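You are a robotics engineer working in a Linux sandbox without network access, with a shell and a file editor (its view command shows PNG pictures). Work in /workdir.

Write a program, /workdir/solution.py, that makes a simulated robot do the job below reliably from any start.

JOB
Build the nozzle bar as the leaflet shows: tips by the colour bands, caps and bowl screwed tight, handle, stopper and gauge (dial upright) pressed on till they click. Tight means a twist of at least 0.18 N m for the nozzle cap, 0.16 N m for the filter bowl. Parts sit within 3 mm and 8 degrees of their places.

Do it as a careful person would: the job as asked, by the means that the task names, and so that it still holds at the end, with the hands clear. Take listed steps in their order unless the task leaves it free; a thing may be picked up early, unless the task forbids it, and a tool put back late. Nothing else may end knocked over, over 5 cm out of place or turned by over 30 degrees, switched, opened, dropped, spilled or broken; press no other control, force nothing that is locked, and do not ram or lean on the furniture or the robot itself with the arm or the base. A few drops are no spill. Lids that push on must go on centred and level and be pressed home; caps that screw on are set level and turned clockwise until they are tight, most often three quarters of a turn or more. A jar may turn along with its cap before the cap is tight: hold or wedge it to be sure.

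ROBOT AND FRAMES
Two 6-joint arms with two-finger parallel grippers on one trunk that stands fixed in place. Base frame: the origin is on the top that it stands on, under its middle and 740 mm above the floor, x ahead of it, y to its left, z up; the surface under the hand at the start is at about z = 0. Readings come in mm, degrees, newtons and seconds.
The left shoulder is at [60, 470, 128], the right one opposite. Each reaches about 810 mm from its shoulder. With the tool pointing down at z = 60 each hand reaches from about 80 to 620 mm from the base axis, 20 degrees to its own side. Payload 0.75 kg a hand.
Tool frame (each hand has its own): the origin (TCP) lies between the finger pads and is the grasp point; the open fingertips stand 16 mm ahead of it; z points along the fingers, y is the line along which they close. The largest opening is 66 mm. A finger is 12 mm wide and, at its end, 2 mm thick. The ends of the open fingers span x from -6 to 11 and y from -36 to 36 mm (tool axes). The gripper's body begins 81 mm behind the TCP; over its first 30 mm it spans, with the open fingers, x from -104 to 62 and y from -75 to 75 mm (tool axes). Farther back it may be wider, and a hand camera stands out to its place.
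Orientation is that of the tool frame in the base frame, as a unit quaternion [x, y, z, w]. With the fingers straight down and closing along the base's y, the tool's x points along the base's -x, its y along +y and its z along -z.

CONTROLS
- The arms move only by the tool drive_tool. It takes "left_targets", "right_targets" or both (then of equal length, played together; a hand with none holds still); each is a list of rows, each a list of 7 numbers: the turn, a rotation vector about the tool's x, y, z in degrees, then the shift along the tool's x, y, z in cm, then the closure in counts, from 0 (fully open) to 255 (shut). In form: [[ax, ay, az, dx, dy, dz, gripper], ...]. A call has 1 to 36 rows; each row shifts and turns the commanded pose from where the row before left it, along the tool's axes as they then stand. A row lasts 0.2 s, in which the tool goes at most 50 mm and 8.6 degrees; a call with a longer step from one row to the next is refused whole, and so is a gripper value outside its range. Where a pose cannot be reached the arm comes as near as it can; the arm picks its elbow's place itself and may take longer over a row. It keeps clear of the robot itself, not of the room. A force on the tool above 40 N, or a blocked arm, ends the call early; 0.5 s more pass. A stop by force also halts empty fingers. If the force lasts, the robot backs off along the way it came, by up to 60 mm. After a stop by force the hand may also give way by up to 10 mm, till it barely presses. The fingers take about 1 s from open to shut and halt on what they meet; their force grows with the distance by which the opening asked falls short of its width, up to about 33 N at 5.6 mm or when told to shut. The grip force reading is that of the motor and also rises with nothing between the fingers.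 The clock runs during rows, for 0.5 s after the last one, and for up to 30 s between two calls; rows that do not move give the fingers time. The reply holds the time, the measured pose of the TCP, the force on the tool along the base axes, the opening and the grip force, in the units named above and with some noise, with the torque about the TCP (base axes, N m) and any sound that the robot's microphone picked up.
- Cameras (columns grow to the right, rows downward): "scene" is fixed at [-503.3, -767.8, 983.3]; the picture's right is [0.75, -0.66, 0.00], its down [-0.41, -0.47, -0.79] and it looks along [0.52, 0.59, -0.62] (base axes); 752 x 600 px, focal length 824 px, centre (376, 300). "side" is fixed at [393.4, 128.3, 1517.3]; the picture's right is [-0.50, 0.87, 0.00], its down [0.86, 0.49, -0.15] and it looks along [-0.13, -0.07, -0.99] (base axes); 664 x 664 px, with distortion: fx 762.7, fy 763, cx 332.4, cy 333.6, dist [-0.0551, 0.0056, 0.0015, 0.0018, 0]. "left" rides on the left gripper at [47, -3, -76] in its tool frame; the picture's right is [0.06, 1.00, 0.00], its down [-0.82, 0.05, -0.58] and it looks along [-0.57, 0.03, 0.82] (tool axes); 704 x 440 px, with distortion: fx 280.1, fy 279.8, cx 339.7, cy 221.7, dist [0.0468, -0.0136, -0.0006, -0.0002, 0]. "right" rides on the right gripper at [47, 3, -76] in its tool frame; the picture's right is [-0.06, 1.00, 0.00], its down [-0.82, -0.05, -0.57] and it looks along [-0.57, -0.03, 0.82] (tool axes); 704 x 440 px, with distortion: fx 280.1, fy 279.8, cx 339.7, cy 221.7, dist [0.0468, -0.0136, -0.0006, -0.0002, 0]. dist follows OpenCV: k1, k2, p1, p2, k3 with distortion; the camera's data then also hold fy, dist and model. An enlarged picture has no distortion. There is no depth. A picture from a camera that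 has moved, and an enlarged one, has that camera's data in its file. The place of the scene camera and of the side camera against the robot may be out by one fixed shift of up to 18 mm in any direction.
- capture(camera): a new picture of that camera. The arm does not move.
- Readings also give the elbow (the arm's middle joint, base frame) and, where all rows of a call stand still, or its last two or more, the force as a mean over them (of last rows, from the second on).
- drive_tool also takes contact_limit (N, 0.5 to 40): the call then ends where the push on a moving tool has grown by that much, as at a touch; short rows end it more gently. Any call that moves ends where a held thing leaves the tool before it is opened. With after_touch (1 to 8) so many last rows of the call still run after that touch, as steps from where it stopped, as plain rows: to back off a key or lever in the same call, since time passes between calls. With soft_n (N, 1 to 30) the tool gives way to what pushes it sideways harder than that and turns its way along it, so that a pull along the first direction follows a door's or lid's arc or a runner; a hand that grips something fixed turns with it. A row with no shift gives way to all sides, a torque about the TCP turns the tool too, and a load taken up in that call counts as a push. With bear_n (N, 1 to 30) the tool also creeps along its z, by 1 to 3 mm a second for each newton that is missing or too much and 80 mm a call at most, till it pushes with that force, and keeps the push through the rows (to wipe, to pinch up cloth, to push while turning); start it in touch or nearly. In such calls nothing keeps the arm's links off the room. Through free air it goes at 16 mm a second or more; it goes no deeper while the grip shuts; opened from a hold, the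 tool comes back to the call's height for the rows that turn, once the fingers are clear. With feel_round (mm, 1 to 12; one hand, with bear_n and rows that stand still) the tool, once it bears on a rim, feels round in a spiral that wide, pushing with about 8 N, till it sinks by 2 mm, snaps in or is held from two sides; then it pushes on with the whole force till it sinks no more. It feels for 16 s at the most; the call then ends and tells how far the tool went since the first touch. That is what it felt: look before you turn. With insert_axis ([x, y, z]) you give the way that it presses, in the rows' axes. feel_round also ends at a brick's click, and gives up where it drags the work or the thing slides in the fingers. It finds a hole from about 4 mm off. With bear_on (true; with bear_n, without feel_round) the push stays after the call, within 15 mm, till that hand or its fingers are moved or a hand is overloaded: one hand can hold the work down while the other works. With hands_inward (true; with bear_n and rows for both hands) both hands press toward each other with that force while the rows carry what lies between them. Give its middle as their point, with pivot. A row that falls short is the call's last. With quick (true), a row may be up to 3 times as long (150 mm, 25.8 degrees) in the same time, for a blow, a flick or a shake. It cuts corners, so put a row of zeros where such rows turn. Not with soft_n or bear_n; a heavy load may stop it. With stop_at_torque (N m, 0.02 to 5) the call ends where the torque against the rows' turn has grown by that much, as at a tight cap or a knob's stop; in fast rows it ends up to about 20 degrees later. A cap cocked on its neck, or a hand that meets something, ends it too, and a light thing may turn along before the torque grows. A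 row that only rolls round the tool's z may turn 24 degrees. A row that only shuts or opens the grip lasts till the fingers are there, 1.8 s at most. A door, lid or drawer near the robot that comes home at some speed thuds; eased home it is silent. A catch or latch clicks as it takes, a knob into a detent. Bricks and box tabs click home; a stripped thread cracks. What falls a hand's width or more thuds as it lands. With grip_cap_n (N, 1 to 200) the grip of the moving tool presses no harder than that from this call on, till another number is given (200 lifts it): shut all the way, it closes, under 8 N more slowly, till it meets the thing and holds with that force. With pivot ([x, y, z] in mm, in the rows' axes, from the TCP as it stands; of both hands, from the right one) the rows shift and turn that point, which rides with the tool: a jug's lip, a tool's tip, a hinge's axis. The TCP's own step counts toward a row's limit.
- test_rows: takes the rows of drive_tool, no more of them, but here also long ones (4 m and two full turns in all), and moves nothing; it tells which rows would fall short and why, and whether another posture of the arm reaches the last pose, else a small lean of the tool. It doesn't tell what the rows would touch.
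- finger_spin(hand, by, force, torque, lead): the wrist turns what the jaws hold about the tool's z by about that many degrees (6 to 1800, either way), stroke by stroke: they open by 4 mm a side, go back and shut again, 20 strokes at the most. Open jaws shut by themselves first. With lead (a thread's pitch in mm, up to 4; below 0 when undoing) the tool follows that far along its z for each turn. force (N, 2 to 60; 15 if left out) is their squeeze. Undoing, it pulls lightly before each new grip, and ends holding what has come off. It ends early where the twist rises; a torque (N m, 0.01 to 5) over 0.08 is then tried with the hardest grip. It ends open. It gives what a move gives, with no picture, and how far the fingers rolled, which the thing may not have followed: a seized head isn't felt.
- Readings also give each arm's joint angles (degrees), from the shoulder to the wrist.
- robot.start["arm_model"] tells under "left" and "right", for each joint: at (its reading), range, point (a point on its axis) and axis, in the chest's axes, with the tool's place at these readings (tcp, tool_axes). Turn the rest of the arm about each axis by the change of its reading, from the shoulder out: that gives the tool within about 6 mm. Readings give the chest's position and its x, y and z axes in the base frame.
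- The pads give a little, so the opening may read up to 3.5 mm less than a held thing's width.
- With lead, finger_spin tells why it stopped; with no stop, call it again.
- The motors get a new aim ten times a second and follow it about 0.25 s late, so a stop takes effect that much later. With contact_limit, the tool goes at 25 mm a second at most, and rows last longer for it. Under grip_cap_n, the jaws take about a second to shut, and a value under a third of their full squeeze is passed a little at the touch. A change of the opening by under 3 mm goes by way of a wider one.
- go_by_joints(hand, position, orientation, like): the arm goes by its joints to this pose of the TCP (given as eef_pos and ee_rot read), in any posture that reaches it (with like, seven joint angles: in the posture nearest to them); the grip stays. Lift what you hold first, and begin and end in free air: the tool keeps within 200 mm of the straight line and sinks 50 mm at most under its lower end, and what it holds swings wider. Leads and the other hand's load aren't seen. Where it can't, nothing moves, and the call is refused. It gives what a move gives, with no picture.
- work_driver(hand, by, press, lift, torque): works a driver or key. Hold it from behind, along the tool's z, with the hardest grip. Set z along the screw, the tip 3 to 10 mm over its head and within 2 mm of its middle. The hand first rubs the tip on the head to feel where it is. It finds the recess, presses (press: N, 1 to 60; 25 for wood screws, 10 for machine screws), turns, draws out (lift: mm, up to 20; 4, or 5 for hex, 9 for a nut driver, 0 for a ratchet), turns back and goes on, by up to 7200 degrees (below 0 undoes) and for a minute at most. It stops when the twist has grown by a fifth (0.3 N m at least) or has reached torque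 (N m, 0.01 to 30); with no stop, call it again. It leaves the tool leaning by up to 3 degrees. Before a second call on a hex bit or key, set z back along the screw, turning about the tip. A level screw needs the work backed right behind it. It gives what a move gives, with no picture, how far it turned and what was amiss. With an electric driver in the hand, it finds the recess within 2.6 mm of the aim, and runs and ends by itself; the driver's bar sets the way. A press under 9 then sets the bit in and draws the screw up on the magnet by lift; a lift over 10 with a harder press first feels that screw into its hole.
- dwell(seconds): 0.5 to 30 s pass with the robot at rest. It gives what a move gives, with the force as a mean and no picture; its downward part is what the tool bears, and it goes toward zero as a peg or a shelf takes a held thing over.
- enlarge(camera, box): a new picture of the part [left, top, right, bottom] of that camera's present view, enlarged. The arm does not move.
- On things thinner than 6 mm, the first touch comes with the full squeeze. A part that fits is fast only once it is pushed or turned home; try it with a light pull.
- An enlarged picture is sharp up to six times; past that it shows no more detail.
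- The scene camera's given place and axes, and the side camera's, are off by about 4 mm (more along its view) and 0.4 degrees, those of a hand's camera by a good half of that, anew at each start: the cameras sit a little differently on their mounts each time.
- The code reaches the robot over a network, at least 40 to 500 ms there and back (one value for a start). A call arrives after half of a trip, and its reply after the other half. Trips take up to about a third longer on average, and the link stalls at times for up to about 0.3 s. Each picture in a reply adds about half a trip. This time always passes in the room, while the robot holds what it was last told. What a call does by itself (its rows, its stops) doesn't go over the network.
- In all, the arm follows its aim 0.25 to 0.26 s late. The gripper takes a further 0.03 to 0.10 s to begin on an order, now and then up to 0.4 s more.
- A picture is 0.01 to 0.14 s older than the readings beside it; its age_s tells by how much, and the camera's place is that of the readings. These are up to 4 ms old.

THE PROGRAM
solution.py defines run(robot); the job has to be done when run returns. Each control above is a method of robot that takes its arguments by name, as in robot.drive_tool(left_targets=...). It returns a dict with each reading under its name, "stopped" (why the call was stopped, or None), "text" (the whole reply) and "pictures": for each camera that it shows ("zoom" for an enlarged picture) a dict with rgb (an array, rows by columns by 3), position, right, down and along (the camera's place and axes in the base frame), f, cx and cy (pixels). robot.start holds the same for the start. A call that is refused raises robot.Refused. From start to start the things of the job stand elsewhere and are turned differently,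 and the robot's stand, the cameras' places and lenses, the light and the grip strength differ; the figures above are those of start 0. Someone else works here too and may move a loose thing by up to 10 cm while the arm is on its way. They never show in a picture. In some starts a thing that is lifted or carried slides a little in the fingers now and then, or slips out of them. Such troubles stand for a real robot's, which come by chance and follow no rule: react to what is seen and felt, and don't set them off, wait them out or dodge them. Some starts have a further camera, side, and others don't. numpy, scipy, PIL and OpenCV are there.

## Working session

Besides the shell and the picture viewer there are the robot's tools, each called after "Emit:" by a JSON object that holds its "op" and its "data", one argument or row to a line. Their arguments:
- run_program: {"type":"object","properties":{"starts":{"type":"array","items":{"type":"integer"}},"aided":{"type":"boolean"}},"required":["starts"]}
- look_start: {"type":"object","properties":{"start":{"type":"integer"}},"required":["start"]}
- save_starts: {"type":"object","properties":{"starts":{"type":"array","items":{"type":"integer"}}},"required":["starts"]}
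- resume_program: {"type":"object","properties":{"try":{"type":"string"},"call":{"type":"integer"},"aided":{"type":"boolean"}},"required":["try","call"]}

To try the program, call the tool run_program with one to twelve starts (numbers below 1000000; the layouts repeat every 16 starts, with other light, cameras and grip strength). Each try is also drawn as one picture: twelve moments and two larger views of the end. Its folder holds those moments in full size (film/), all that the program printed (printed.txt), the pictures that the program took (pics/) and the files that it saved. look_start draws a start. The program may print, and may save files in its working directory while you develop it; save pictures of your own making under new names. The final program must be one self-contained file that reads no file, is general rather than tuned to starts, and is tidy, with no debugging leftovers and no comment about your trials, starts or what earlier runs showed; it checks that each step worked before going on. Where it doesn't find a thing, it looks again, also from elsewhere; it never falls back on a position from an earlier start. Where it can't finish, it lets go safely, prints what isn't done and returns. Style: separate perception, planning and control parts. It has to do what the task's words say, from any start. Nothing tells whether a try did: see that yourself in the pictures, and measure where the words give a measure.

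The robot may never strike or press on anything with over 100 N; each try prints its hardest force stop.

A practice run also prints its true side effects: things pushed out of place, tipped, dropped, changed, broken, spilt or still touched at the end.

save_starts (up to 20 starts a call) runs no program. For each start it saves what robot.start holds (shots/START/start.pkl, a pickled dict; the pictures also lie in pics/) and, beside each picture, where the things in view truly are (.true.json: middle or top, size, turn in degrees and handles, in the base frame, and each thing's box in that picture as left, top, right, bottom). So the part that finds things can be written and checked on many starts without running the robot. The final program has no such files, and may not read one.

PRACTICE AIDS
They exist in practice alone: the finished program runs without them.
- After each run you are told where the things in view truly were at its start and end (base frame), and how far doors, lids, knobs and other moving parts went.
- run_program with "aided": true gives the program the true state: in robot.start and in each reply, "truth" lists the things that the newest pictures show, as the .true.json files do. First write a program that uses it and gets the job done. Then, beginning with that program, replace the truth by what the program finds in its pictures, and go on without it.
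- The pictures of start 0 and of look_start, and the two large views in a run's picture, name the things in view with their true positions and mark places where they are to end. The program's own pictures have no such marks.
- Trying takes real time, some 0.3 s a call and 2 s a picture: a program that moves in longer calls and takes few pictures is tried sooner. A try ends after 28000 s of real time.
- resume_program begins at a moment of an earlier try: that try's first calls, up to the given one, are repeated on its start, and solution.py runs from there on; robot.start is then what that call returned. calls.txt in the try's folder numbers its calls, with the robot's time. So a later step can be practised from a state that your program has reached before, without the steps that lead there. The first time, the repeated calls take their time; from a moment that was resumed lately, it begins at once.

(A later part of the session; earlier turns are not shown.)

```bash
cd /workdir; cat src/90_job*; cat src/55_parts*
```

```text
# ======================================================================================
# The job
# ======================================================================================

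# How many tries a step has before the later ones go on, and in all; a vain search counts for several.
MOST_TRIES, VAIN_SEARCH = (21, 35), 9


def job_steps(bands):
    """The leaflet's steps in their order."""
    necks = list(enumerate(NECK_YS, 1))
    strainers = [Step(f"strainer {n}", STRAINER, y, (NECK_TOP,), 54, 54) for n, y in necks]
    tips = [Step(f"{band} tip {n}", TIPS[band], y, (86,), 80, 80, covers=under)
            for (n, y), band, under in zip(necks, bands, strainers)]
    caps = [Step(f"nozzle cap {n}", CAP, y, (105, 88.8, NECK_TOP), 74, 68, "screw", under)
            for (n, y), under in zip(necks, tips)]
    screen = Step("filter screen", SCREEN, FILTER_Y, (FILTER_TOP,), 56, 56)
    return [*strainers, *tips, *caps, screen,
            Step("filter bowl", BOWL, FILTER_Y, (114, FILTER_TOP), 63.5, 58, "screw", screen),
            Step("valve handle", HANDLE, STEM_Y, (STEM_TOP - 4,), 67, 65, "press"),
            Step("stopper", STOPPER, STOPPER_Y, (PORT_TOP,), 56, 54.5, "press"),
            Step("pressure gauge", GAUGE, GAUGE_Y, (PORT_TOP,), 56, 54.5, "press")]


class Job:
    def __init__(self, robot):
        self.crew = Crew(robot)
        self.crew.survey()
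        self.world, self.fitter = self.crew.world, Fitter(self.crew)
        self.steps = job_steps(self.world.bands)

    def stock(self, kind):
        return [part for part in self.world.loose if part.kind is kind]

    def all_found(self):
        wanted = [step.kind for step in self.steps if not step.part]
        return all(len(self.stock(kind)) >= wanted.count(kind) for kind in wanted)

    def next_step(self, most_tries):
        """The first step whose part has to come off again, or else the first one that is due."""
        in_the_way = [step for step in self.steps if step.part and not step.is_due]
        due = [step for step in self.steps if step.is_due and not step.done]
        return next((step for step in in_the_way + due if step.tries < most_tries), None)

    def part_for(self, step):
        """Of the parts that would do, the one that leaves the shortest ways for all like steps."""
        self.crew.search(lambda: self.stock(step.kind), step.last_seen, thorough=True)
        parts = self.stock(step.kind)
        if not parts:
            step.tries += VAIN_SEARCH
            self.world.mirages.clear()
            raise Setback(f"no {step.kind.name} is to be found")
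        steps = [step] + [other for other in self.steps if other.kind is step.kind and not other.part and other is not step]
        costs = np.array([[way_cost(self.crew.arms, part.middle, carry(self.world.bar, (0, other.y, 0)))
                           + DETOUR_COST * (not stands(part)) for part in parts] for other in steps])
        costs[0] -= 1000
        return parts[linear_sum_assignment(costs)[1][0]]

    def advance(self, step):
        fitter = self.fitter
        if not step.is_due:
            fitter.pick(step.part, step)
            fitter.deliver(step, socket=False)
        elif step.part and step.finish == "screw":
            fitter.screw(step)
        elif step.part and step.finish == "press" and not step.pressed and is_turned_right(step.part, self.world.bar):
            fitter.press_home(step)
        else:
            fitter.pick(step.part or self.part_for(step), step)
            fitter.deliver(step)

    def recover(self, step):
        """Puts down what is still held, frees the hands, and looks where the trouble was."""
        fitter, spot = self.fitter, step.last_seen
        for _ in range(2):
            if fitter.has_load:
                with contextlib.suppress(Setback):
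                    fitter.deliver(step, socket=False)
        with contextlib.suppress(Setback):
            if fitter.load:
                spot = step.last_seen = fitter.held.middle
                fitter.release()
        for arm in self.crew.arms:
            with contextlib.suppress(Setback):
                if arm.tool[2, 3] < 130:
                    arm.open_to(max(arm.opening + 9, 30))
                    fitter.back_off(arm)
        if spot is not None and not step.part:
            for other in self.exposed_near(spot):
                with contextlib.suppress(Setback):
                    if other.part or other is step and step.last_seen[2] > BAR_TOP:
                        fitter.revisit(other)
            self.world.doubt(spot, 120)
            with contextlib.suppress(Setback):
                self.crew.look_at((*spot[:2], BEAM_FOOT), 150)

    def exposed_near(self, point):
        """The steps near a point whose parts would be neither fast nor covered."""
        return [step for step in self.steps if not (step.finish and step.done)
                and not any(other.covers is step and other.part for other in self.steps)
                and np.linalg.norm((carry(self.world.bar, (0, step.y, 0)) - point)[:2]) < 45]

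    def work(self):
        for most_tries in MOST_TRIES:
            while step := self.next_step(most_tries):
                step.tries += 1
                try:
                    self.advance(step)
                except Setback as setback:
                    print(f"{step.name}: {setback}")
                    self.recover(step)
        for arm in self.crew.arms:
            with contextlib.suppress(Setback):
                self.crew.park(arm)


def run(robot):
    try:
        job = Job(robot)
    except Setback as setback:
        print(f"Nothing is done: {setback}")
        return
    job.crew.search(job.all_found)
    job.work()
    undone = [step.name for step in job.steps if not step.done]
    print("Not done: " + ", ".join(undone) if undone else "The nozzle bar is built.")
# ======================================================================================
# Perception: the loose parts
# ======================================================================================

SPOTTED_PAINTS = sorted({kind.paint for kind in KINDS})


def blobs(view, known):
    """Patches of a part's paint and size that the known solids don't explain: their kinds, their pixel, and
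    whether those solids or the picture's edge cut them off."""
    stride = 2 if view.size[0] > 500 else 1
    tones = tone(view.rgb[::stride, ::stride])
    maps = np.array([paint_map(tones, paint) for paint in (*SPOTTED_PAINTS, "table", "grey")])
    labels = np.where(maps.max(0) > 0.4, maps.argmax(0), -1)
    pixels = np.stack(np.meshgrid(*(np.arange(0, size, 2 * stride) for size in view.size)), -1)
    _, _, behind, which = (a.reshape(*pixels.shape[:2], -1)[..., 0]
                           for a in view.cast(known, view.rays(pixels).reshape(-1, 3)))
    on_rack = np.isin(which, [number for number, (solid, _) in enumerate(known) if solid in RACK])
    for number, paint in enumerate(SPOTTED_PAINTS):
        hidden = (cv2.dilate(np.uint8((which >= 0) & ~on_rack), np.ones((3, 3)))
                  | cv2.dilate(np.uint8(behind == PAINT[paint]), np.ones((5, 5))))
        hidden = cv2.resize(hidden, labels.shape[::-1], interpolation=cv2.INTER_NEAREST)
        mask = cv2.morphologyEx(np.uint8((labels == number) & (hidden == 0)), cv2.MORPH_CLOSE, np.ones((3, 3)))
        _, names, stats, middles = cv2.connectedComponentsWithStats(mask)
        cut_off = names[cv2.dilate(hidden, np.ones((5, 5)), borderValue=1) > 0]
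        kinds = [kind for kind in KINDS if kind.paint == paint]
        for name, (count, pixel) in enumerate(zip(stats[1:, cv2.CC_STAT_AREA], middles[1:] * stride), 1):
            point = view.ground(pixel, 15)
            area = count * (stride / view.scale(point)) ** 2
            on_table = TABLE_XS[0] < point[0] < TABLE_XS[1] and TABLE_YS[0] < point[1] < TABLE_YS[1]
            if (on_table and view.looks_down_on(point) and view.scale(point) > 0.5 and count > 5
                    and 0.1 * kinds[0].width ** 2 < area < 7 * max(kind.reach for kind in kinds) ** 2):
                yield kinds, pixel, name in cut_off


class Patch:
    """A square of a view about a point: for each paint, how much better than the known solids it
    explains each cell."""
    CELLS = 24

    def __init__(self, view, point, half, known):
        self.view, self.step = view, half / self.CELLS * view.scale(point)
        offsets = np.arange(-self.CELLS, self.CELLS + 1) * self.step
        pixels = view.pixels(point) + np.stack(np.meshgrid(offsets, offsets), -1)
        self.rays, self.shape = view.rays(pixels).reshape(-1, 3), pixels.shape[:2]
        depth, _, behind, _ = view.cast(known, self.rays)
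        tones = tone(view.colours(pixels))
        like = np.array([paint_map(tones, paint) for paint in PAINTS], np.float32)
        self.clear = view.holds(pixels) & (depth.reshape(self.shape) > np.linalg.norm(point - view.eye) - 8)
        self.behind = behind.reshape(self.shape)
        self.gains = (like - np.take_along_axis(like, self.behind[None], 0)) * self.clear

    def paints(self, part):
        _, _, paint, which = cast(part.solids, self.view.eye, self.rays)
        return np.where(which >= 0, paint, -1).reshape(self.shape)

    def gain(self, part):
        """By how many cells a part explains the patch better, and that as a share of those it would change."""
        paints = self.paints(part)
        cells = (paints >= 0) & (paints != self.behind)
        gain = np.take_along_axis(self.gains, paints[None], 0)[0][cells].sum()
        return gain, gain / part.kind.contrast / max((cells & self.clear).sum(), 0.6 * cells.sum(), 1)

    def spill(self, part):
        """The share of the cells round a part that show its paint too."""
        cells = np.uint8(self.paints(part) >= 0)
        width = 1 + 2 * int(np.ceil(2 / self.step))
        inner, outer = (cv2.dilate(cells, np.ones((size, size))) for size in (width, width + 4))
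        ring = (outer > inner) & self.clear
        return (self.gains[PAINT[part.kind.paint]][ring] > 0.3).sum() / (ring.sum() + 1)

    def slide(self, part, reach):
        """Slides a part along the table to where it explains the patch best; tells its gain there."""
        paints = self.paints(part)
        total = sum(cv2.filter2D(self.gains[paint], -1, np.float32(paints == paint), borderType=cv2.BORDER_CONSTANT)
                    for paint in np.unique(paints[paints >= 0])) + np.zeros(self.shape)
        offsets = np.stack(np.meshgrid(*[np.arange(-self.CELLS, self.CELLS + 1)] * 2), -1) * self.step
        total[np.linalg.norm(offsets, axis=2) > reach * self.view.scale(part.middle)] = -np.inf
        best = np.unravel_index(total.argmax(), self.shape)
        middle = self.view.ground(self.view.pixels(part.middle) + offsets[best], part.middle[2])
        part.pose = frame(middle - part.middle) @ part.pose
        return total[best]


def resting_poses(kind):
    for tilt_deg in kind.tilts:
        count = 1 if tilt_deg % 180 == 0 else 16
        turns = np.arange(12) * np.pi / 12 if kind is HANDLE and count == 1 else np.arange(count) * 2 * np.pi / count
        yield from (kind.resting(tilt_deg, turn) for turn in turns)


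def stands(part):
    return tilt(part.pose) < 12 * DEG


def refit(view, part, others, shift=2.5):
    """Fits a resting part's edges; one that doesn't stand may lean on something."""
    level = abs(part.pose[2, 2]) > np.cos(12 * DEG)
    covariance = (spread_at(part.pose, frame(part.middle), (shift, shift, 2), (0.8, 0.8, 3 * shift)) if level
                  else spread_at(part.pose, frame(part.middle), (shift, shift, 2.5), (5, 5, 3 * shift)))
    return fit(view, part.kind.solids, part.pose, covariance, others, slack=part.kind.slack)


def outweighs(option, found):
    """Whether another fit of a part is better by enough; the more it is pivoted, the more that takes."""
    pivot = angle_between(option.pose[:3, 2], found.pose[:3, 2])
    return option.score > (1.12 + pivot / (50 * DEG)) * found.score + 0.03 and option.count > 0.7 * found.count


def beside_rack(rack, point):
    return RACK[0].distance(carry(inverse(rack), [(*point[:2], 5)]))[0]


def recognise(view, pixel, kinds, known, rack, closely=False):
    """The part, of one of these kinds and resting in any way, that a view shows near a pixel."""
    choices, apart = (9, 20 * DEG) if closely else (2, 40 * DEG)
    reach = max(kind.reach for kind in kinds)
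    patch = Patch(view, view.ground(pixel, 15), 2 * reach + 8, known)
    guesses = []
    for kind in kinds:
        for pose in resting_poses(kind):
            for floor in (0, kind.pocket if pose[2, 2] > 0.9 else RACK_TOP):
                height = carry(pose, kind.middle)[2] + floor
                point = view.ground(pixel, height)
                if floor == 0 or beside_rack(rack, point) < reach:
                    part = Part(kind, frame((*point[:2], floor)) @ pose, np.linalg.norm(point - view.eye))
                    gain = patch.slide(part, reach + 6)
                    if (beside_rack(rack, part.middle) < -2) == (floor > 0):
                        guesses.append((gain * (1.1 if stands(part) else 1), part))
    guesses.sort(key=lambda guess: -guess[0])
    tried, matches = [], []
    for gain, part in guesses:
        alike = any(other.kind is part.kind and angle_between(other.pose[:3, 2], part.pose[:3, 2]) < apart
                    and (part.kind is not HANDLE or abs(other.pose[:3, 1] @ part.pose[:3, 1]) > np.cos(apart))
                    for other in tried)
        if alike or len(tried) == choices or gain <= max(0.6 * guesses[0][0], 0):
            continue
        tried.append(part)
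        found = refit(view, part, known)
        if closely:
            middle = carry(found.pose, part.kind.middle)
            back = view.ground(view.pixels(middle), part.middle[2]) - middle
            found = refit(view, Part(part.kind, frame(back) @ found.pose), known)
        part = Part(part.kind, found.pose, part.seen_from)
        gain, share = patch.gain(part)
        least_score = 0.15 if share > (0.45 if closely else 0.6) else 0.27
        if share > 0.2 and found.score > least_score and found.count >= 20 and patch.spill(part) < 0.2:
            matches.append((gain / guesses[0][0], (found.score - 0.25) * found.count + (5 if closely else 12) * stands(part),
                            found.count, part))
    count = np.mean([match[2] for match in matches]) if matches else 1
    return max(matches, key=lambda match: match[0] + match[1] / count, default=[None])[-1]


def pocket_is_filled(view, rack, known):
    """Whether the stopper, which is as white as the rack, covers its pocket; None if that isn't seen."""
    middle = rack @ frame((0, STOPPER_POCKET_Y, RACK_TOP))
    hole, rim = carry(middle, grid((-3, 0, 3), (-3, 0, 3), [0])), carry(middle, grid((-18, 18), (-15, 0, 15), [0]))
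    pixels = view.pixels(hole)
    depths = view.cast(known, view.rays(pixels))[0] - np.linalg.norm(hole - view.eye, axis=1)
    steepness = unit(view.eye - hole[0])[2]
    if not (view.holds(pixels, 15).all() and depths.min() > -3 and view.scale(hole[0]) * steepness > 0.58):
        return None
    inside, outside = (tone(view.colours(view.pixels(points)[None]))[0] for points in (hole, rim))
    if np.abs(inside[:, 1:]).max() > 0.27 or paint_map(outside, "white").max() < 0.4:
        return None
    return bool(np.quantile(inside[:, 0], 0.2) > np.quantile(outside[:, 0], 0.7) - 0.45)


def is_gone(view, part, known):
    """Whether a view shows just the table and the known solids about where a part should be."""
    if not (view.holds(view.pixels(part.middle), 20) and view.looks_down_on(part.middle)
            and view.scale(part.middle) > 0.6):
        return False
    doubt = 0.03 * np.linalg.norm(part.middle - view.eye)
    patch = Patch(view, part.middle, part.kind.reach + doubt + 4, known)
    cells = patch.paints(part) >= 0
    return bool((patch.clear & cells).sum() > 0.8 * cells.sum()
                and patch.slide(Part(part.kind, part.pose), doubt) < -0.35 * cells.sum())


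def is_missing(view, part, others):
    """Whether a view shows something else where other solids don't hide a part's paint."""
    across = np.linspace(-0.5, 0.5, 11) * part.kind.width
    pixels = view.pixels(carry(part.pose, grid(across, across, np.linspace(0, part.kind.height, 21))))
    _, _, paint, which = view.cast(part.solids + others, view.rays(pixels))
    pixels = pixels[view.holds(pixels) & (which < len(part.solids)) & (paint == PAINT[part.kind.paint])]
    return len(pixels) > 150 and paint_map(tone(view.colours(pixels[None])), part.kind.paint).mean() < 0.15


def dial_turn(view, pose):
    """How far about the gauge's axis the top of the dial's print lies from the pose's x, if it is legible."""
    angles = np.arange(360) * DEG
    if angle_between(pose[:3, 2], view.eye - carry(pose, GAUGE.height * EZ)) > 70 * DEG:
        return None

    def ring(radii):
        points = np.stack([np.outer(radii, np.cos(angles)), np.outer(radii, np.sin(angles)),
                           np.full((len(radii), 360), GAUGE.height)], -1)
        return tone(view.colours(view.pixels(carry(pose, points)))).mean(0)

    def smooth(values, width):
        return cv2.GaussianBlur(np.tile(values, 3)[None], (0, 0), width)[0, 360:720]

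    redness = smooth(ring(np.linspace(4, 8.5, 8))[:, 1], 4)
    if redness.max() - np.median(redness) < 0.08:
        return None
    turn = angles[redness.argmax()] - 135 * DEG
    light = ring(np.linspace(16.3, 18.2, 4))[:, 0]
    ticks = ((smooth(light, 6) - light) * np.exp(16j * angles)).sum()
    return turn + np.clip(wrap(np.angle(ticks) / 16 - turn, 22.5 * DEG), -6 * DEG, 6 * DEG)


def read_dial(view, part):
    """Turns a gauge's pose about its axis so that its x points to the top of the dial's print."""
    turn = dial_turn(view, part.pose) if part.kind is GAUGE else None
    if turn is not None:
        part.pose, part.dial_read = part.pose @ frame(R=rot(EZ * turn)), True


def keep_way_round(part, earlier):
    """The bowl looks alike from both ends; it is taken to lie the same way round as it did."""
    if part.kind is earlier.kind is BOWL and part.pose[:3, 2] @ earlier.pose[:3, 2] < -0.5:
        part.pose = part.pose @ BOWL.flip


def is_turned_right(part, bar):
    """Whether a gauge's print is upright from the bar's front, or a handle's wings lie along the bar."""
    turn, turns = heading((inverse(bar) @ part.pose)[:3, 0]), part.kind.turns
    return not turns or part.turn_known and abs(wrap(turn, 2 * np.pi / turns)) < 4 * DEG
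```

```bash
cd /workdir; cat src/70_arm*; cat src/75_crew*; cat src/78_turner*
```

```text
# ======================================================================================
# Control: one arm and its camera
# ======================================================================================

class Setback(Exception):
    """Something didn't go as planned; the step is begun again from what is seen then."""


# How far each joint may hang in its gears.
GEAR_PLAY = np.array([0.3, 0.2, 0.2, 0.3, 0.3, 0.4]) * DEG
FULL_GRIP = 200


def closure_for(opening):
    return int(round(255 * (1 - np.clip(opening / FULL_OPENING, 0, 1))))


def row_for(step, closure):
    return [*map(float, step[3:] / DEG), *map(float, step[:3] / 10), closure]


class Arm:
    """An arm with what is known of its true place: the base's pose in the world, an offset for each
    joint's reading, and the camera's mount. Its paths are lists of joint readings."""

    def __init__(self, robot, hand):
        self.robot, self.hand = robot, hand
        start = robot.start
        shoulder = np.add(start["chest position"], start["arm_model"][hand]["point"][1])
        self.linkage = Linkage(shoulder.round(), hand == "left")
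        self.base, self.offsets = np.eye(4), np.zeros(6)
        self.doubt = np.diag(np.r_[np.diag(spread((15, 15, 2), (0.1, 0.1, 1))),
                                   (np.array([1.5, 1.5, 1.5, 3, 3, 3]) * DEG) ** 2])
        self.trail, self.closure, self.latched = np.zeros(6), 0, False
        self.note(start)
        self.lens = View(start["pictures"][hand])
        self.mount = inverse(self.linkage.pose(self.angles)) @ self.lens.camera

    def note(self, reply):
        """Takes in a reply's readings; the tool's pose sharpens those of the joints."""
        self.reply = reply
        angles = np.delete(self.read("joint angles"), 2) * DEG
        told = frame(self.read("eef_pos"), Rotation.from_quat(self.read("ee_rot")).as_matrix())
        slopes, weights = self.linkage.jacobian(angles), np.linalg.inv(spread(0.1, 0.04))
        self.angles = angles + np.linalg.solve(slopes.T @ weights @ slopes + np.eye(6) / (0.03 * DEG) ** 2,
                                               slopes.T @ weights @ change(self.linkage.pose(angles), told))
        self.opening = float(self.read("opening"))
        return self.listen(reply)

    def listen(self, reply):
        """Notes a catch that snaps in or pops out again."""
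        for sound in re.findall("snap|pop", " ".join(re.findall("heard.*", reply.get("text", "")))):
            self.latched = sound == "snap"
        return reply

    def read(self, name):
        return np.array(self.reply[f"{self.hand}_{name}"], float)

    @property
    def push(self):
        """The force with which the tool bears down on something."""
        return self.read("contact_force")[2]

    # ----- where it is

    def pose(self, angles):
        return self.base @ self.linkage.pose(angles + self.offsets)

    def angles_for(self, tool):
        return self.linkage.angles(inverse(self.base) @ tool) - self.offsets

    @property
    def tool(self):
        return self.pose(self.angles)

    @property
    def camera(self):
        return self.tool @ self.mount

    def slopes(self, thing):
        """How a thing's pose, as the camera sees it, changes with the base's pose and the offsets."""
        joints = adjoint(inverse(thing) @ self.tool) @ self.linkage.jacobian(self.angles + self.offsets)
        return -np.c_[adjoint(inverse(thing) @ self.base), joints]

    def looseness(self, thing):
        """The covariance of a thing's pose in the camera's axes that no calibration removes."""
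        joints = self.slopes(thing)[:, 6:] * GEAR_PLAY
        lever = adjoint(inverse(thing) @ self.camera)
        return joints @ joints.T + lever @ spread(0.5, 0.25) @ lever.T

    def uncertainty(self, thing):
        slopes = self.slopes(thing)
        return slopes @ self.doubt @ slopes.T + self.looseness(thing)

    def calibrate(self, thing, found):
        """Learns from a fit of a thing whose pose in the world is known."""
        slopes = self.slopes(thing)
        noise = self.looseness(thing) + found.covariance
        gain = self.doubt @ slopes.T @ np.linalg.inv(slopes @ self.doubt @ slopes.T + noise)
        step = gain @ change(thing, found.pose)
        self.base, self.offsets = self.base @ nudge(step[:6]), self.offsets + step[6:]
        self.doubt = self.doubt - gain @ slopes @ self.doubt

    # ----- looking

    def view(self, picture):
        view = View(picture, self.lens.table)
        view.camera, view.riders = self.camera, placed(finger_solids(self.opening, *FINGER_BULK), inverse(self.mount))
        return view

    def picture(self):
        self.lens = self.view(self.listen(self.robot.capture(camera=self.hand))["pictures"][self.hand])
        return self.lens

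    def close_up(self, points, zoom=2.0):
        """An enlarged picture about the middle of some points in the world."""
        self.lens.camera = self.camera
        pixels = self.lens.pixels(points)
        half = self.lens.size / zoom / 2
        middle = np.clip((pixels.min(0) + pixels.max(0)) / 2, half, self.lens.size - half)
        reply = self.robot.enlarge(camera=self.hand, box=[int(v) for v in (*middle - half, *middle + half)])
        return self.view(self.listen(reply)["pictures"]["zoom"])

    def find_mount(self):
        """Measures where the camera sits on the hand, from a picture of the fingers."""
        self.open_to(30)
        view = self.close_up([carry(self.tool, (4, 0, 8))], 3)
        view.riders = []
        found = fit(view, finger_solids(self.opening, *FINGER_OUTLINE), self.tool, spread(2.5, 0.2))
        if found.score > 0.1:
            self.mount[:3, 3] = carry(inverse(found.pose), view.eye)
        self.open_to(FULL_OPENING)

    # ----- moving

    def call(self, control, **arguments):
        try:
            return self.note(control(**arguments))
        except self.robot.Refused as refusal:
            raise Setback(str(refusal)) from refusal

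    def drive(self, rows, **options):
        return self.call(self.robot.drive_tool, **{f"{self.hand}_targets": rows}, **options)

    def rest(self, count):
        return [[0, 0, 0, 0, 0, 0, self.closure]] * count

    def rows(self, path, stride):
        """Rows along a path that lead each joint by its friction, and the lead they end with."""
        corners = np.array([self.angles, *path])
        lengths = [max(np.linalg.norm(step[:3]) / stride, np.linalg.norm(step[3:]) / (stride * 0.17 * DEG), 1e-6)
                   for step in (change(self.linkage.pose(a), self.linkage.pose(b)) for a, b in zip(corners, path))]
        marks = np.r_[0, np.cumsum(lengths)]
        count = max(int(np.ceil(marks[-1])), 1) + (2 if marks[-1] > 2 else 0)
        pace = np.cumsum(np.minimum(np.minimum(np.arange(1, count + 1), np.arange(count, 0, -1)), 3))
        way = np.array([np.interp(pace / pace[-1] * marks[-1], marks, joint) for joint in corners.T]).T
        rows, trail, last, friction = [], self.trail, self.angles, self.linkage.friction(path[-1])
        command = self.linkage.pose(last + trail)
        for angles in way:
            moving = np.abs(angles - last) > 0.15 * friction
            trail, last = np.where(moving, np.sign(angles - last) * friction, trail), np.where(moving, angles, last)
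            step = change(command, self.linkage.pose(last + trail))
            command = command @ nudge(step)
            rows.append(row_for(step, self.closure))
        return rows, trail

    def follow(self, path, stride=35.0, **options):
        """Goes along a path, at most a stride in a row; tells why it was stopped, if it was."""
        rows, trail = self.rows(path, stride)
        short = np.abs(path[-1] - self.angles).max() < 2 * DEG
        rows += self.rest(1)
        for first in range(0, len(rows), 36):
            stopped = self.drive(rows[first:first + 36], **options)["stopped"]
            if stopped:
                self.trail = np.zeros(6)
                return stopped
        friction = self.linkage.friction(self.angles)
        self.trail = np.clip(trail + path[-1] - self.angles, -friction, friction) if short else trail
        behind = np.linalg.norm(self.miss(self.pose(path[-1]), (0, 0, 0)))
        return "the hand is blocked" if behind > 9 and np.linalg.norm(self.read("contact_force")) > 14 else None

    def line(self, goal, start=None):
        """The straight path to a pose."""
        start = self.tool if start is None else start
        step = change(start, goal)
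        count = int(np.linalg.norm(step[:3]) / 8 + np.linalg.norm(step[3:]) / (3 * DEG)) + 1
        return [self.angles_for(blend(start, goal, (k + 1) / count)) for k in range(count)]

    def glide(self, goal, stride, **options):
        """Goes straight to a pose, leaning the tool if it is out of reach otherwise."""
        goal = within_reach(self, goal)
        if goal is None:
            raise Setback("a pose is out of reach")
        return self.follow(self.line(goal), stride, **options)

    def can_reach(self, poses, opening):
        """Whether the controller would take the hand through these poses to the last one."""
        told = [self.linkage.pose(angles) for angles in (self.angles, *map(self.angles_for, poses))]
        rows = [row_for(change(a, b), closure_for(opening)) for a, b in zip(told, told[1:])]
        return f"row {len(rows)}:" not in self.robot.test_rows(**{f"{self.hand}_targets": rows})["text"]

    def swing_to(self, goal):
        """Goes to a pose by the joints, high over the table."""
        self.follow(np.linspace(self.angles, self.angles_for(goal), 8)[1:])

    def miss(self, goal, point):
        return carry(goal, point) - carry(self.tool, point)

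    def trim(self, goal, point, upward, stride=10.0):
        """Moves a point of the tool to its goal by few joints: sideways by the wrist, upward by the shoulder."""
        tool, joints = self.tool, [1, 3, 4, 5] if upward else [3, 4, 5]
        slopes = adjoint(frame(R=tool[:3, :3]) @ frame(-np.asarray(point))) @ self.linkage.jacobian(
            self.angles + self.offsets)[:, joints]
        wanted = np.r_[self.miss(goal, point), rotvec(goal[:3, :3] @ tool[:3, :3].T)]
        weights, angles = np.array([1, 1, upward, 5, 5, 5]), self.angles.copy()
        angles[joints] += np.linalg.lstsq(slopes * weights[:, None], wanted * weights, rcond=None)[0]
        return self.follow([angles], stride)

    def settle(self, goal, point=(0, 0, 0), sideways=0.7, upward=1.5, most_push=None):
        """Brings a point of the tool to where it lies at the goal, against the joints' friction,
        unless the tool comes to bear on something."""
        most_push = self.push + 9 if most_push is None else most_push
        for _ in range(6):
            miss = self.miss(goal, point)
            askew = np.linalg.norm(change(self.tool, goal)[3:])
            if self.push > most_push and miss[2] < 0:
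                return
            if np.hypot(*miss[:2]) > 3.5 or abs(miss[2]) > 6 or askew > 2 * DEG:
                stopped = self.follow(self.line(goal), 12.0)
            elif np.hypot(*miss[:2]) > sideways or abs(miss[2]) > upward:
                stopped = self.trim(goal, point, abs(miss[2]) > upward)
            else:
                return
            if stopped:
                raise Setback(stopped)

    def shift(self, way, count, **options):
        """Shifts the command by a vector of the world, whether or not the tool can follow."""
        step = way @ self.tool[:3, :3] / count / 10
        return self.drive([[0, 0, 0, *map(float, step), self.closure]] * count + self.rest(2), **options)["stopped"]

    def feel_in(self, way):
        """Presses a held part on its socket's rim and feels round for the hole."""
        self.drive(self.rest(3), bear_n=4, feel_round=4, insert_axis=[float(v) for v in way @ self.tool[:3, :3]])
        self.trail = np.zeros(6)

    @property
    def roll(self):
        """The last joint's angle, counted about the tool's z."""
        return self.angles[5] * self.linkage.signs[5]

    @property
    def twist(self):
        """The torque with which the hand turns about the tool's z."""
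        return -self.read("wrist_torque") @ self.tool[:3, 2]

    def roll_by(self, angle, opening, pitch=0.0, **options):
        """Sets the fingers, then rolls the tool along a thread of this pitch; tells how far it went."""
        count, before = int(abs(angle) / (22 * DEG)) + 1, self.roll
        first, self.closure = closure_for(opening) != self.closure, closure_for(opening)
        row = [0, 0, float(angle / count / DEG), 0, 0, float(pitch * angle / count / (20 * np.pi)), self.closure]
        if self.drive(self.rest(first) + [row] * count + self.rest(1), **options)["stopped"]:
            self.trail = np.zeros(6)
        return self.roll - before

    def open_to(self, width):
        if closure_for(width) != self.closure:
            self.closure = closure_for(width)
            self.drive(self.rest(1), grip_cap_n=FULL_GRIP)

    def grip(self):
        self.closure = 255
        self.drive(self.rest(2), grip_cap_n=FULL_GRIP)


# ======================================================================================
# Control: getting about and looking about
# ======================================================================================

def side_of(arm):
    return 1 if arm.hand == "left" else -1


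def own_side(arm, x, y, z, turn_deg=0):
    """A pose with the fingers straight down, given for the left arm and mirrored for the right."""
    return frame((x, y * side_of(arm), z), rot(EZ * turn_deg * DEG * side_of(arm)) @ np.diag([-1, 1, -1]))


def parking(arm):
    return own_side(arm, 290, 440, 260)


class Crew:
    """Both arms with what they know of the table: they get about and look about, one at a time."""

    def __init__(self, robot):
        self.robot = robot
        self.arms = [Arm(robot, hand) for hand in ("left", "right")]
        self.cameras = [name for name in ("scene", "side") if name in robot.start["pictures"]]
        self.world = World()
        self.planner = Planner(self.world, self.arms)

    # ----- getting about

    def travel(self, arm, goal, load=None):
        for other in self.arms:
            if other is not arm:
                self.park(other)
        self.move(arm, goal, load)

    def park(self, arm):
        if np.linalg.norm(arm.miss(parking(arm), (0, 0, 0))) > 60:
            self.move(arm, parking(arm))

    def move(self, arm, goal, load=None):
        end = within_reach(arm, goal)
        path = None if end is None else self.planner.route(arm, end, load)
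        trouble = arm.follow(path) if path else "no clear way for the arm"
        if trouble:
            self.planner.failures += [(arm, goal), (arm, backed(goal, -50))]
            raise Setback(trouble)

    # ----- the survey

    def fixed_views(self):
        return [View(self.robot.capture(camera=name)["pictures"][name]) for name in self.cameras]

    def survey(self):
        """Finds the bar, the rack and the leaflet, and calibrates both arms on the bar."""
        for arm in self.arms:
            arm.swing_to(parking(arm))
            arm.find_mount()
        fixed_views, world = self.fixed_views(), self.world
        world.spot_bar(fixed_views)
        views = [self.first_sight(arm) for arm in self.arms]
        world.spot_furniture(fixed_views + views)
        for posts in (((110, 170, -60), (200, 160, 90)), ((20, 220, 10), (150, 220, -120))):
            for arm, (y, z, turn) in itertools.product(self.arms, posts):
                for x in (-20, -70, -120):
                    with contextlib.suppress(Setback):
                        self.travel(arm, world.bar @ own_side(arm, x, y, z, turn))
                        views.append(self.calibrated_picture(arm))
                        break
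            world.base = blend(*(arm.base for arm in self.arms), 0.5)
            if world.fit_furniture(views):
                break
        for view in views[len(self.arms):]:
            world.take_stock(view)

    def first_sight(self, arm):
        """Looks at the bar from high up and calibrates on it; if need be, spots it anew from there."""
        world = self.world
        for anew, (x, y, turn) in itertools.product((False, True), ((220, 200, -10), (160, 300, -35), (300, 330, -60))):
            arm.swing_to(own_side(arm, x, y, 250, turn))
            view = arm.picture()
            if anew and arm is self.arms[0]:
                world.spot_bar([view])
            found = fit_about(view, world.bar_model, world.bar, arm.uncertainty(world.bar), 35)
            if found.score > (0.38 if anew else 0.3) and found.count > 100:
                arm.calibrate(world.bar, found)
                view.camera = arm.camera
                arm.swing_to(parking(arm))
                return view
        raise Setback("the bar can't be found")

    def calibrated_picture(self, arm):
        """A wide picture; if it shows enough of the bar, the arm is calibrated on it."""
        view = arm.picture()
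        found = self.world.fit_bar(view, arm.uncertainty(self.world.bar))
        if found.score > 0.3 and found.count > 150:
            arm.calibrate(self.world.bar, found)
            view.camera = arm.camera
        return view

    # ----- finding parts

    def look_at(self, point, distance, away_from=None):
        """Takes stock about a point, if an arm can look there."""
        arm, tool = self.planner.vantage(np.asarray(point, float), distance, away_from=away_from)
        if arm:
            self.travel(arm, tool)
            arm.open_to(FULL_OPENING)
            self.world.take_stock(self.calibrated_picture(arm))

    def search(self, enough, near=None, thorough=False):
        """Looks over the table until enough is found, if possible beginning near a point. A thorough
        search also looks closer, from two sides, and under the bar, and takes no known part on trust."""
        def rows(xs, ys):
            return [np.array([x, y, BEAM_FOOT]) for number, y in enumerate(ys) for x in xs[::1 if number % 2 else -1]]

        looks = [(0, point, 180, None) for point in rows((130, 330, 530), (470, 200, -200, -470))]
        if thorough:
            close = rows((60, 200, 340, 480, 620), np.arange(540, -541, -180))
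            looks += [(delay, point, 130, side) for delay, side in ((60, EX), (160, -EX)) for point in close]
            looks += [(100, carry(self.world.bar, (0, y, 6)), 110, None) for y in np.linspace(-225, 225, 4)]
        if near is not None:
            looks.sort(key=lambda look: look[0] + np.linalg.norm(look[1] - near))
        obstacles = Obstacles(self.world.furniture)
        for _, point, distance, away_from in looks:
            if enough():
                return
            if obstacles.gap(point[None], np.zeros(1)) > -15:
                self.world.doubt(point, 200 * thorough)
                with contextlib.suppress(Setback):
                    self.look_at(point, distance, away_from)

    def examine(self, arm, part):
        """Looks closely at a part that is expected under the hand; what is found takes its place."""
        world = self.world
        view = arm.close_up([part.middle])
        if world.in_pocket(part) and pocket_is_filled(view, world.rack, world.solids(part)) is not False:
            return part
        world.forget(part)
        kinds = [kind for kind in KINDS if kind.paint == part.kind.paint]
        found = recognise(view, view.pixels(part.middle), kinds, world.solids(), world.rack, closely=True)
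        if found:
            read_dial(view, found)
            keep_way_round(found, part)
            world.loose.append(found)
        if not found or found.kind is not part.kind:
            world.mirages.append(part)
        return found

    def pinpoint(self, arm, part):
        """The pose of a part just under the fingers, as this arm sees it."""
        world = self.world
        view = arm.close_up([part.middle])
        if world.in_pocket(part):
            found = fit(view, RACK, world.rack, arm.uncertainty(world.rack), part.solids)
            found.pose = found.pose @ STOPPER_POCKET
        else:
            found = refit(view, part, world.solids(part), 4 if part in world.fitted else 3)
        if found.score < 0.15 or np.linalg.norm(carry(found.pose, part.kind.middle) - part.middle) > 11:
            raise Setback(f"the {part.kind.name} has moved")
        return found.pose


# ======================================================================================
# Control: screwing
# ======================================================================================

THREAD_PITCH = 2.0
TIGHT_TWIST, LEAST_TWIST = 0.28, 0.2  # N m beyond the wrist's friction: aimed at, and accepted if the pads slip
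# Width times squeeze, in N mm, at which the pads slip before a thread is strained.
RUNNING_CLUTCH, TIGHTENING_CLUTCH = 640.0, 950.0


class Turner:
    """Turns a part on its thread in strokes between two rolls of the wrist, and counts the angle."""

    def __init__(self, arm, width, stroke, wound):
        self.arm, self.width, self.wound = arm, width, wound
        self.first, self.last = stroke
        self.drags, self.start = [0.09], (arm.tool, arm.roll, wound)

    def go_back(self, roll):
        """Rolls the open fingers back, and brings them to the height to which the part has sunk."""
        arm, (tool, first_roll, first_wound) = self.arm, self.start
        arm.roll_by(roll - arm.roll, self.width + 9, grip_cap_n=FULL_GRIP)
        sunk = np.clip(THREAD_PITCH * (self.wound - first_wound) / (2 * np.pi), -6, 6)
        arm.settle(lifted(tool, -sunk) @ frame(R=rot(EZ * (arm.roll - first_roll))), sideways=2.5, upward=3.5)

    def turn(self, angle, **options):
        self.wound += self.arm.roll_by(angle, 0, THREAD_PITCH, **options)
        if self.arm.opening < self.width - 7:
            raise Setback("the fingers have lost the part")

    @property
    def twist(self):
        return self.arm.twist - np.median(self.drags)

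    def undo(self):
        while self.wound > -np.pi:
            self.go_back(self.last)
            self.turn(self.first - self.last)
            if self.arm.reply["stopped"]:
                raise Setback("the part won't come undone")
        self.wound = 0

    def screw_on(self, most):
        """Runs the part on with a light grip and tightens it where it resists; tells whether it is tight."""
        for _ in range(int(most / (self.last - self.first)) + 1):
            self.go_back(self.first)
            self.turn(self.last - self.first, grip_cap_n=RUNNING_CLUTCH / self.width, stop_at_torque=0.1)
            if not self.arm.reply["stopped"] and self.twist < 0.12:
                self.drags.append(self.arm.twist)
            elif self.tighten():
                return True
        return False

    def tighten(self):
        self.go_back(self.first)
        twists = []
        while len(twists) < 28 and self.arm.roll < self.last:
            self.turn(2.5 * DEG, grip_cap_n=TIGHTENING_CLUTCH / self.width)
            twists.append(self.twist)
            if len(twists) > 2 and np.mean(twists[-3:]) > TIGHT_TWIST:
                return True
            if len(twists) > 9 and np.mean(twists[-4:]) < 0.06:
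                return False
        return np.mean(twists[-6:]) > LEAST_TWIST
```

```bash
cd /workdir; ls runs | tail -40; grep -n "heard" runs/036_start*/log.txt | cut -c1-200 | head -80
```

```text
032_start91
032_start92
032_start93
032_start94
033_start101
033_start110
033_start96
033_start97
034_start112
034_start114
034_start116
034_start117
034_start119
034_start121
034_start122
034_start125
034_start126
034_start127
035_start200
035_start202
035_start203
035_start204
035_start205
035_start206
035_start209
035_start210
035_start211
035_start214
036_start129
036_start130
036_start131
036_start134
036_start136
036_start139
036_start140
036_start142
036_start147
036_start150
036_start155
036_start156
runs/036_start129/log.txt:1603:[908 1384] SAID drive_tool: heard: snap
runs/036_start129/log.txt:1739:[986 1551] SAID drive_tool: heard: snap
runs/036_start130/log.txt:1382:[797 1223] SAID drive_tool: heard: snap
runs/036_start130/log.txt:1429:[829 1267] SAID drive_tool: heard: snap
runs/036_start130/log.txt:1485:[852 1298] SAID drive_tool: heard: snap
runs/036_start131/log.txt:1555:[893 1376] SAID drive_tool: heard: snap
runs/036_start131/log.txt:1558:[894 1378] SAID drive_tool: heard: pop
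runs/036_start131/log.txt:1594:[906 1388] SAID drive_tool: heard: snap
runs/036_start131/log.txt:1651:[934 1428] SAID drive_tool: heard: snap
runs/036_start131/log.txt:1728:[974 1477] SAID drive_tool: heard: snap
runs/036_start134/log.txt:1724:[965 1512] SAID drive_tool: heard: snap
runs/036_start134/log.txt:2032:[1129 1746] SAID drive_tool: heard: snap
runs/036_start134/log.txt:2378:[1313 2207] SAID drive_tool: heard: snap
runs/036_start136/log.txt:1367:[767 1247] SAID drive_tool: heard: snap
runs/036_start136/log.txt:1369:[768 1248] SAID drive_tool: heard: pop
runs/036_start136/log.txt:1391:[781 1266] SAID drive_tool: heard: snap
runs/036_start136/log.txt:1394:[782 1268] SAID drive_tool: heard: pop
runs/036_start136/log.txt:1429:[793 1279] SAID drive_tool: heard: snap
runs/036_start136/log.txt:1556:[861 1374] SAID drive_tool: heard: snap
runs/036_start136/log.txt:1634:[901 1437] SAID drive_tool: heard: snap
runs/036_start136/log.txt:1637:[902 1438] SAID drive_tool: heard: pop
runs/036_start136/log.txt:1669:[917 1458] SAID drive_tool: heard: snap
runs/036_start139/log.txt:1458:[831 1479] SAID drive_tool: heard: snap
runs/036_start139/log.txt:1586:[892 1569] SAID drive_tool: heard: snap
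runs/036_start139/log.txt:1655:[929 1625] SAID drive_tool: heard: snap
runs/036_start140/log.txt:1661:[911 1600] SAID drive_tool: heard: snap
runs/036_start140/log.txt:1718:[946 1666] SAID drive_tool: heard: snap
runs/036_start140/log.txt:1785:[972 1707] SAID drive_tool: heard: snap
runs/036_start142/log.txt:2604:[1409 2827] SAID drive_tool: heard: snap
runs/036_start142/log.txt:2664:[1440 2882] SAID drive_tool: heard: snap
runs/036_start147/log.txt:1446:[878 1313] SAID drive_tool: heard: snap
runs/036_start147/log.txt:1531:[926 1376] SAID drive_tool: heard: snap
runs/036_start147/log.txt:1533:[927 1378] SAID drive_tool: heard: pop
runs/036_start147/log.txt:1555:[939 1392] SAID drive_tool: heard: snap
runs/036_start147/log.txt:1558:[940 1394] SAID drive_tool: heard: pop
runs/036_start147/log.txt:1591:[953 1406] SAID drive_tool: heard: snap
runs/036_start147/log.txt:1675:[991 1452] SAID drive_tool: heard: snap
runs/036_start150/log.txt:1563:[885 1475] SAID drive_tool: heard: snap
runs/036_start150/log.txt:1790:[995 1665] SAID drive_tool: heard: snap
runs/036_start150/log.txt:1878:[1038 1728] SAID drive_tool: heard: snap
runs/036_start155/log.txt:1495:[914 1449] SAID drive_tool: heard: snap
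runs/036_start155/log.txt:1588:[967 1524] SAID drive_tool: heard: snap
runs/036_start155/log.txt:1591:[968 1526] SAID drive_tool: heard: pop
runs/036_start155/log.txt:1612:[975 1533] SAID drive_tool: heard: snap
runs/036_start155/log.txt:1670:[999 1568] SAID drive_tool: heard: snap
runs/036_start156/log.txt:622:[292 557] SAID drive_tool: heard: thud
runs/036_start156/log.txt:1723:[958 1675] SAID drive_tool: heard: snap
runs/036_start156/log.txt:1725:[959 1677] SAID drive_tool: heard: pop
runs/036_start156/log.txt:1747:[972 1695] SAID drive_tool: heard: snap
runs/036_start156/log.txt:1750:[973 1697] SAID drive_tool: heard: pop
runs/036_start156/log.txt:1788:[987 1710] SAID drive_tool: heard: snap
runs/036_start156/log.txt:1854:[1030 1783] SAID drive_tool: heard: snap
runs/036_start156/log.txt:1903:[1053 1819] SAID drive_tool: heard: snap
```

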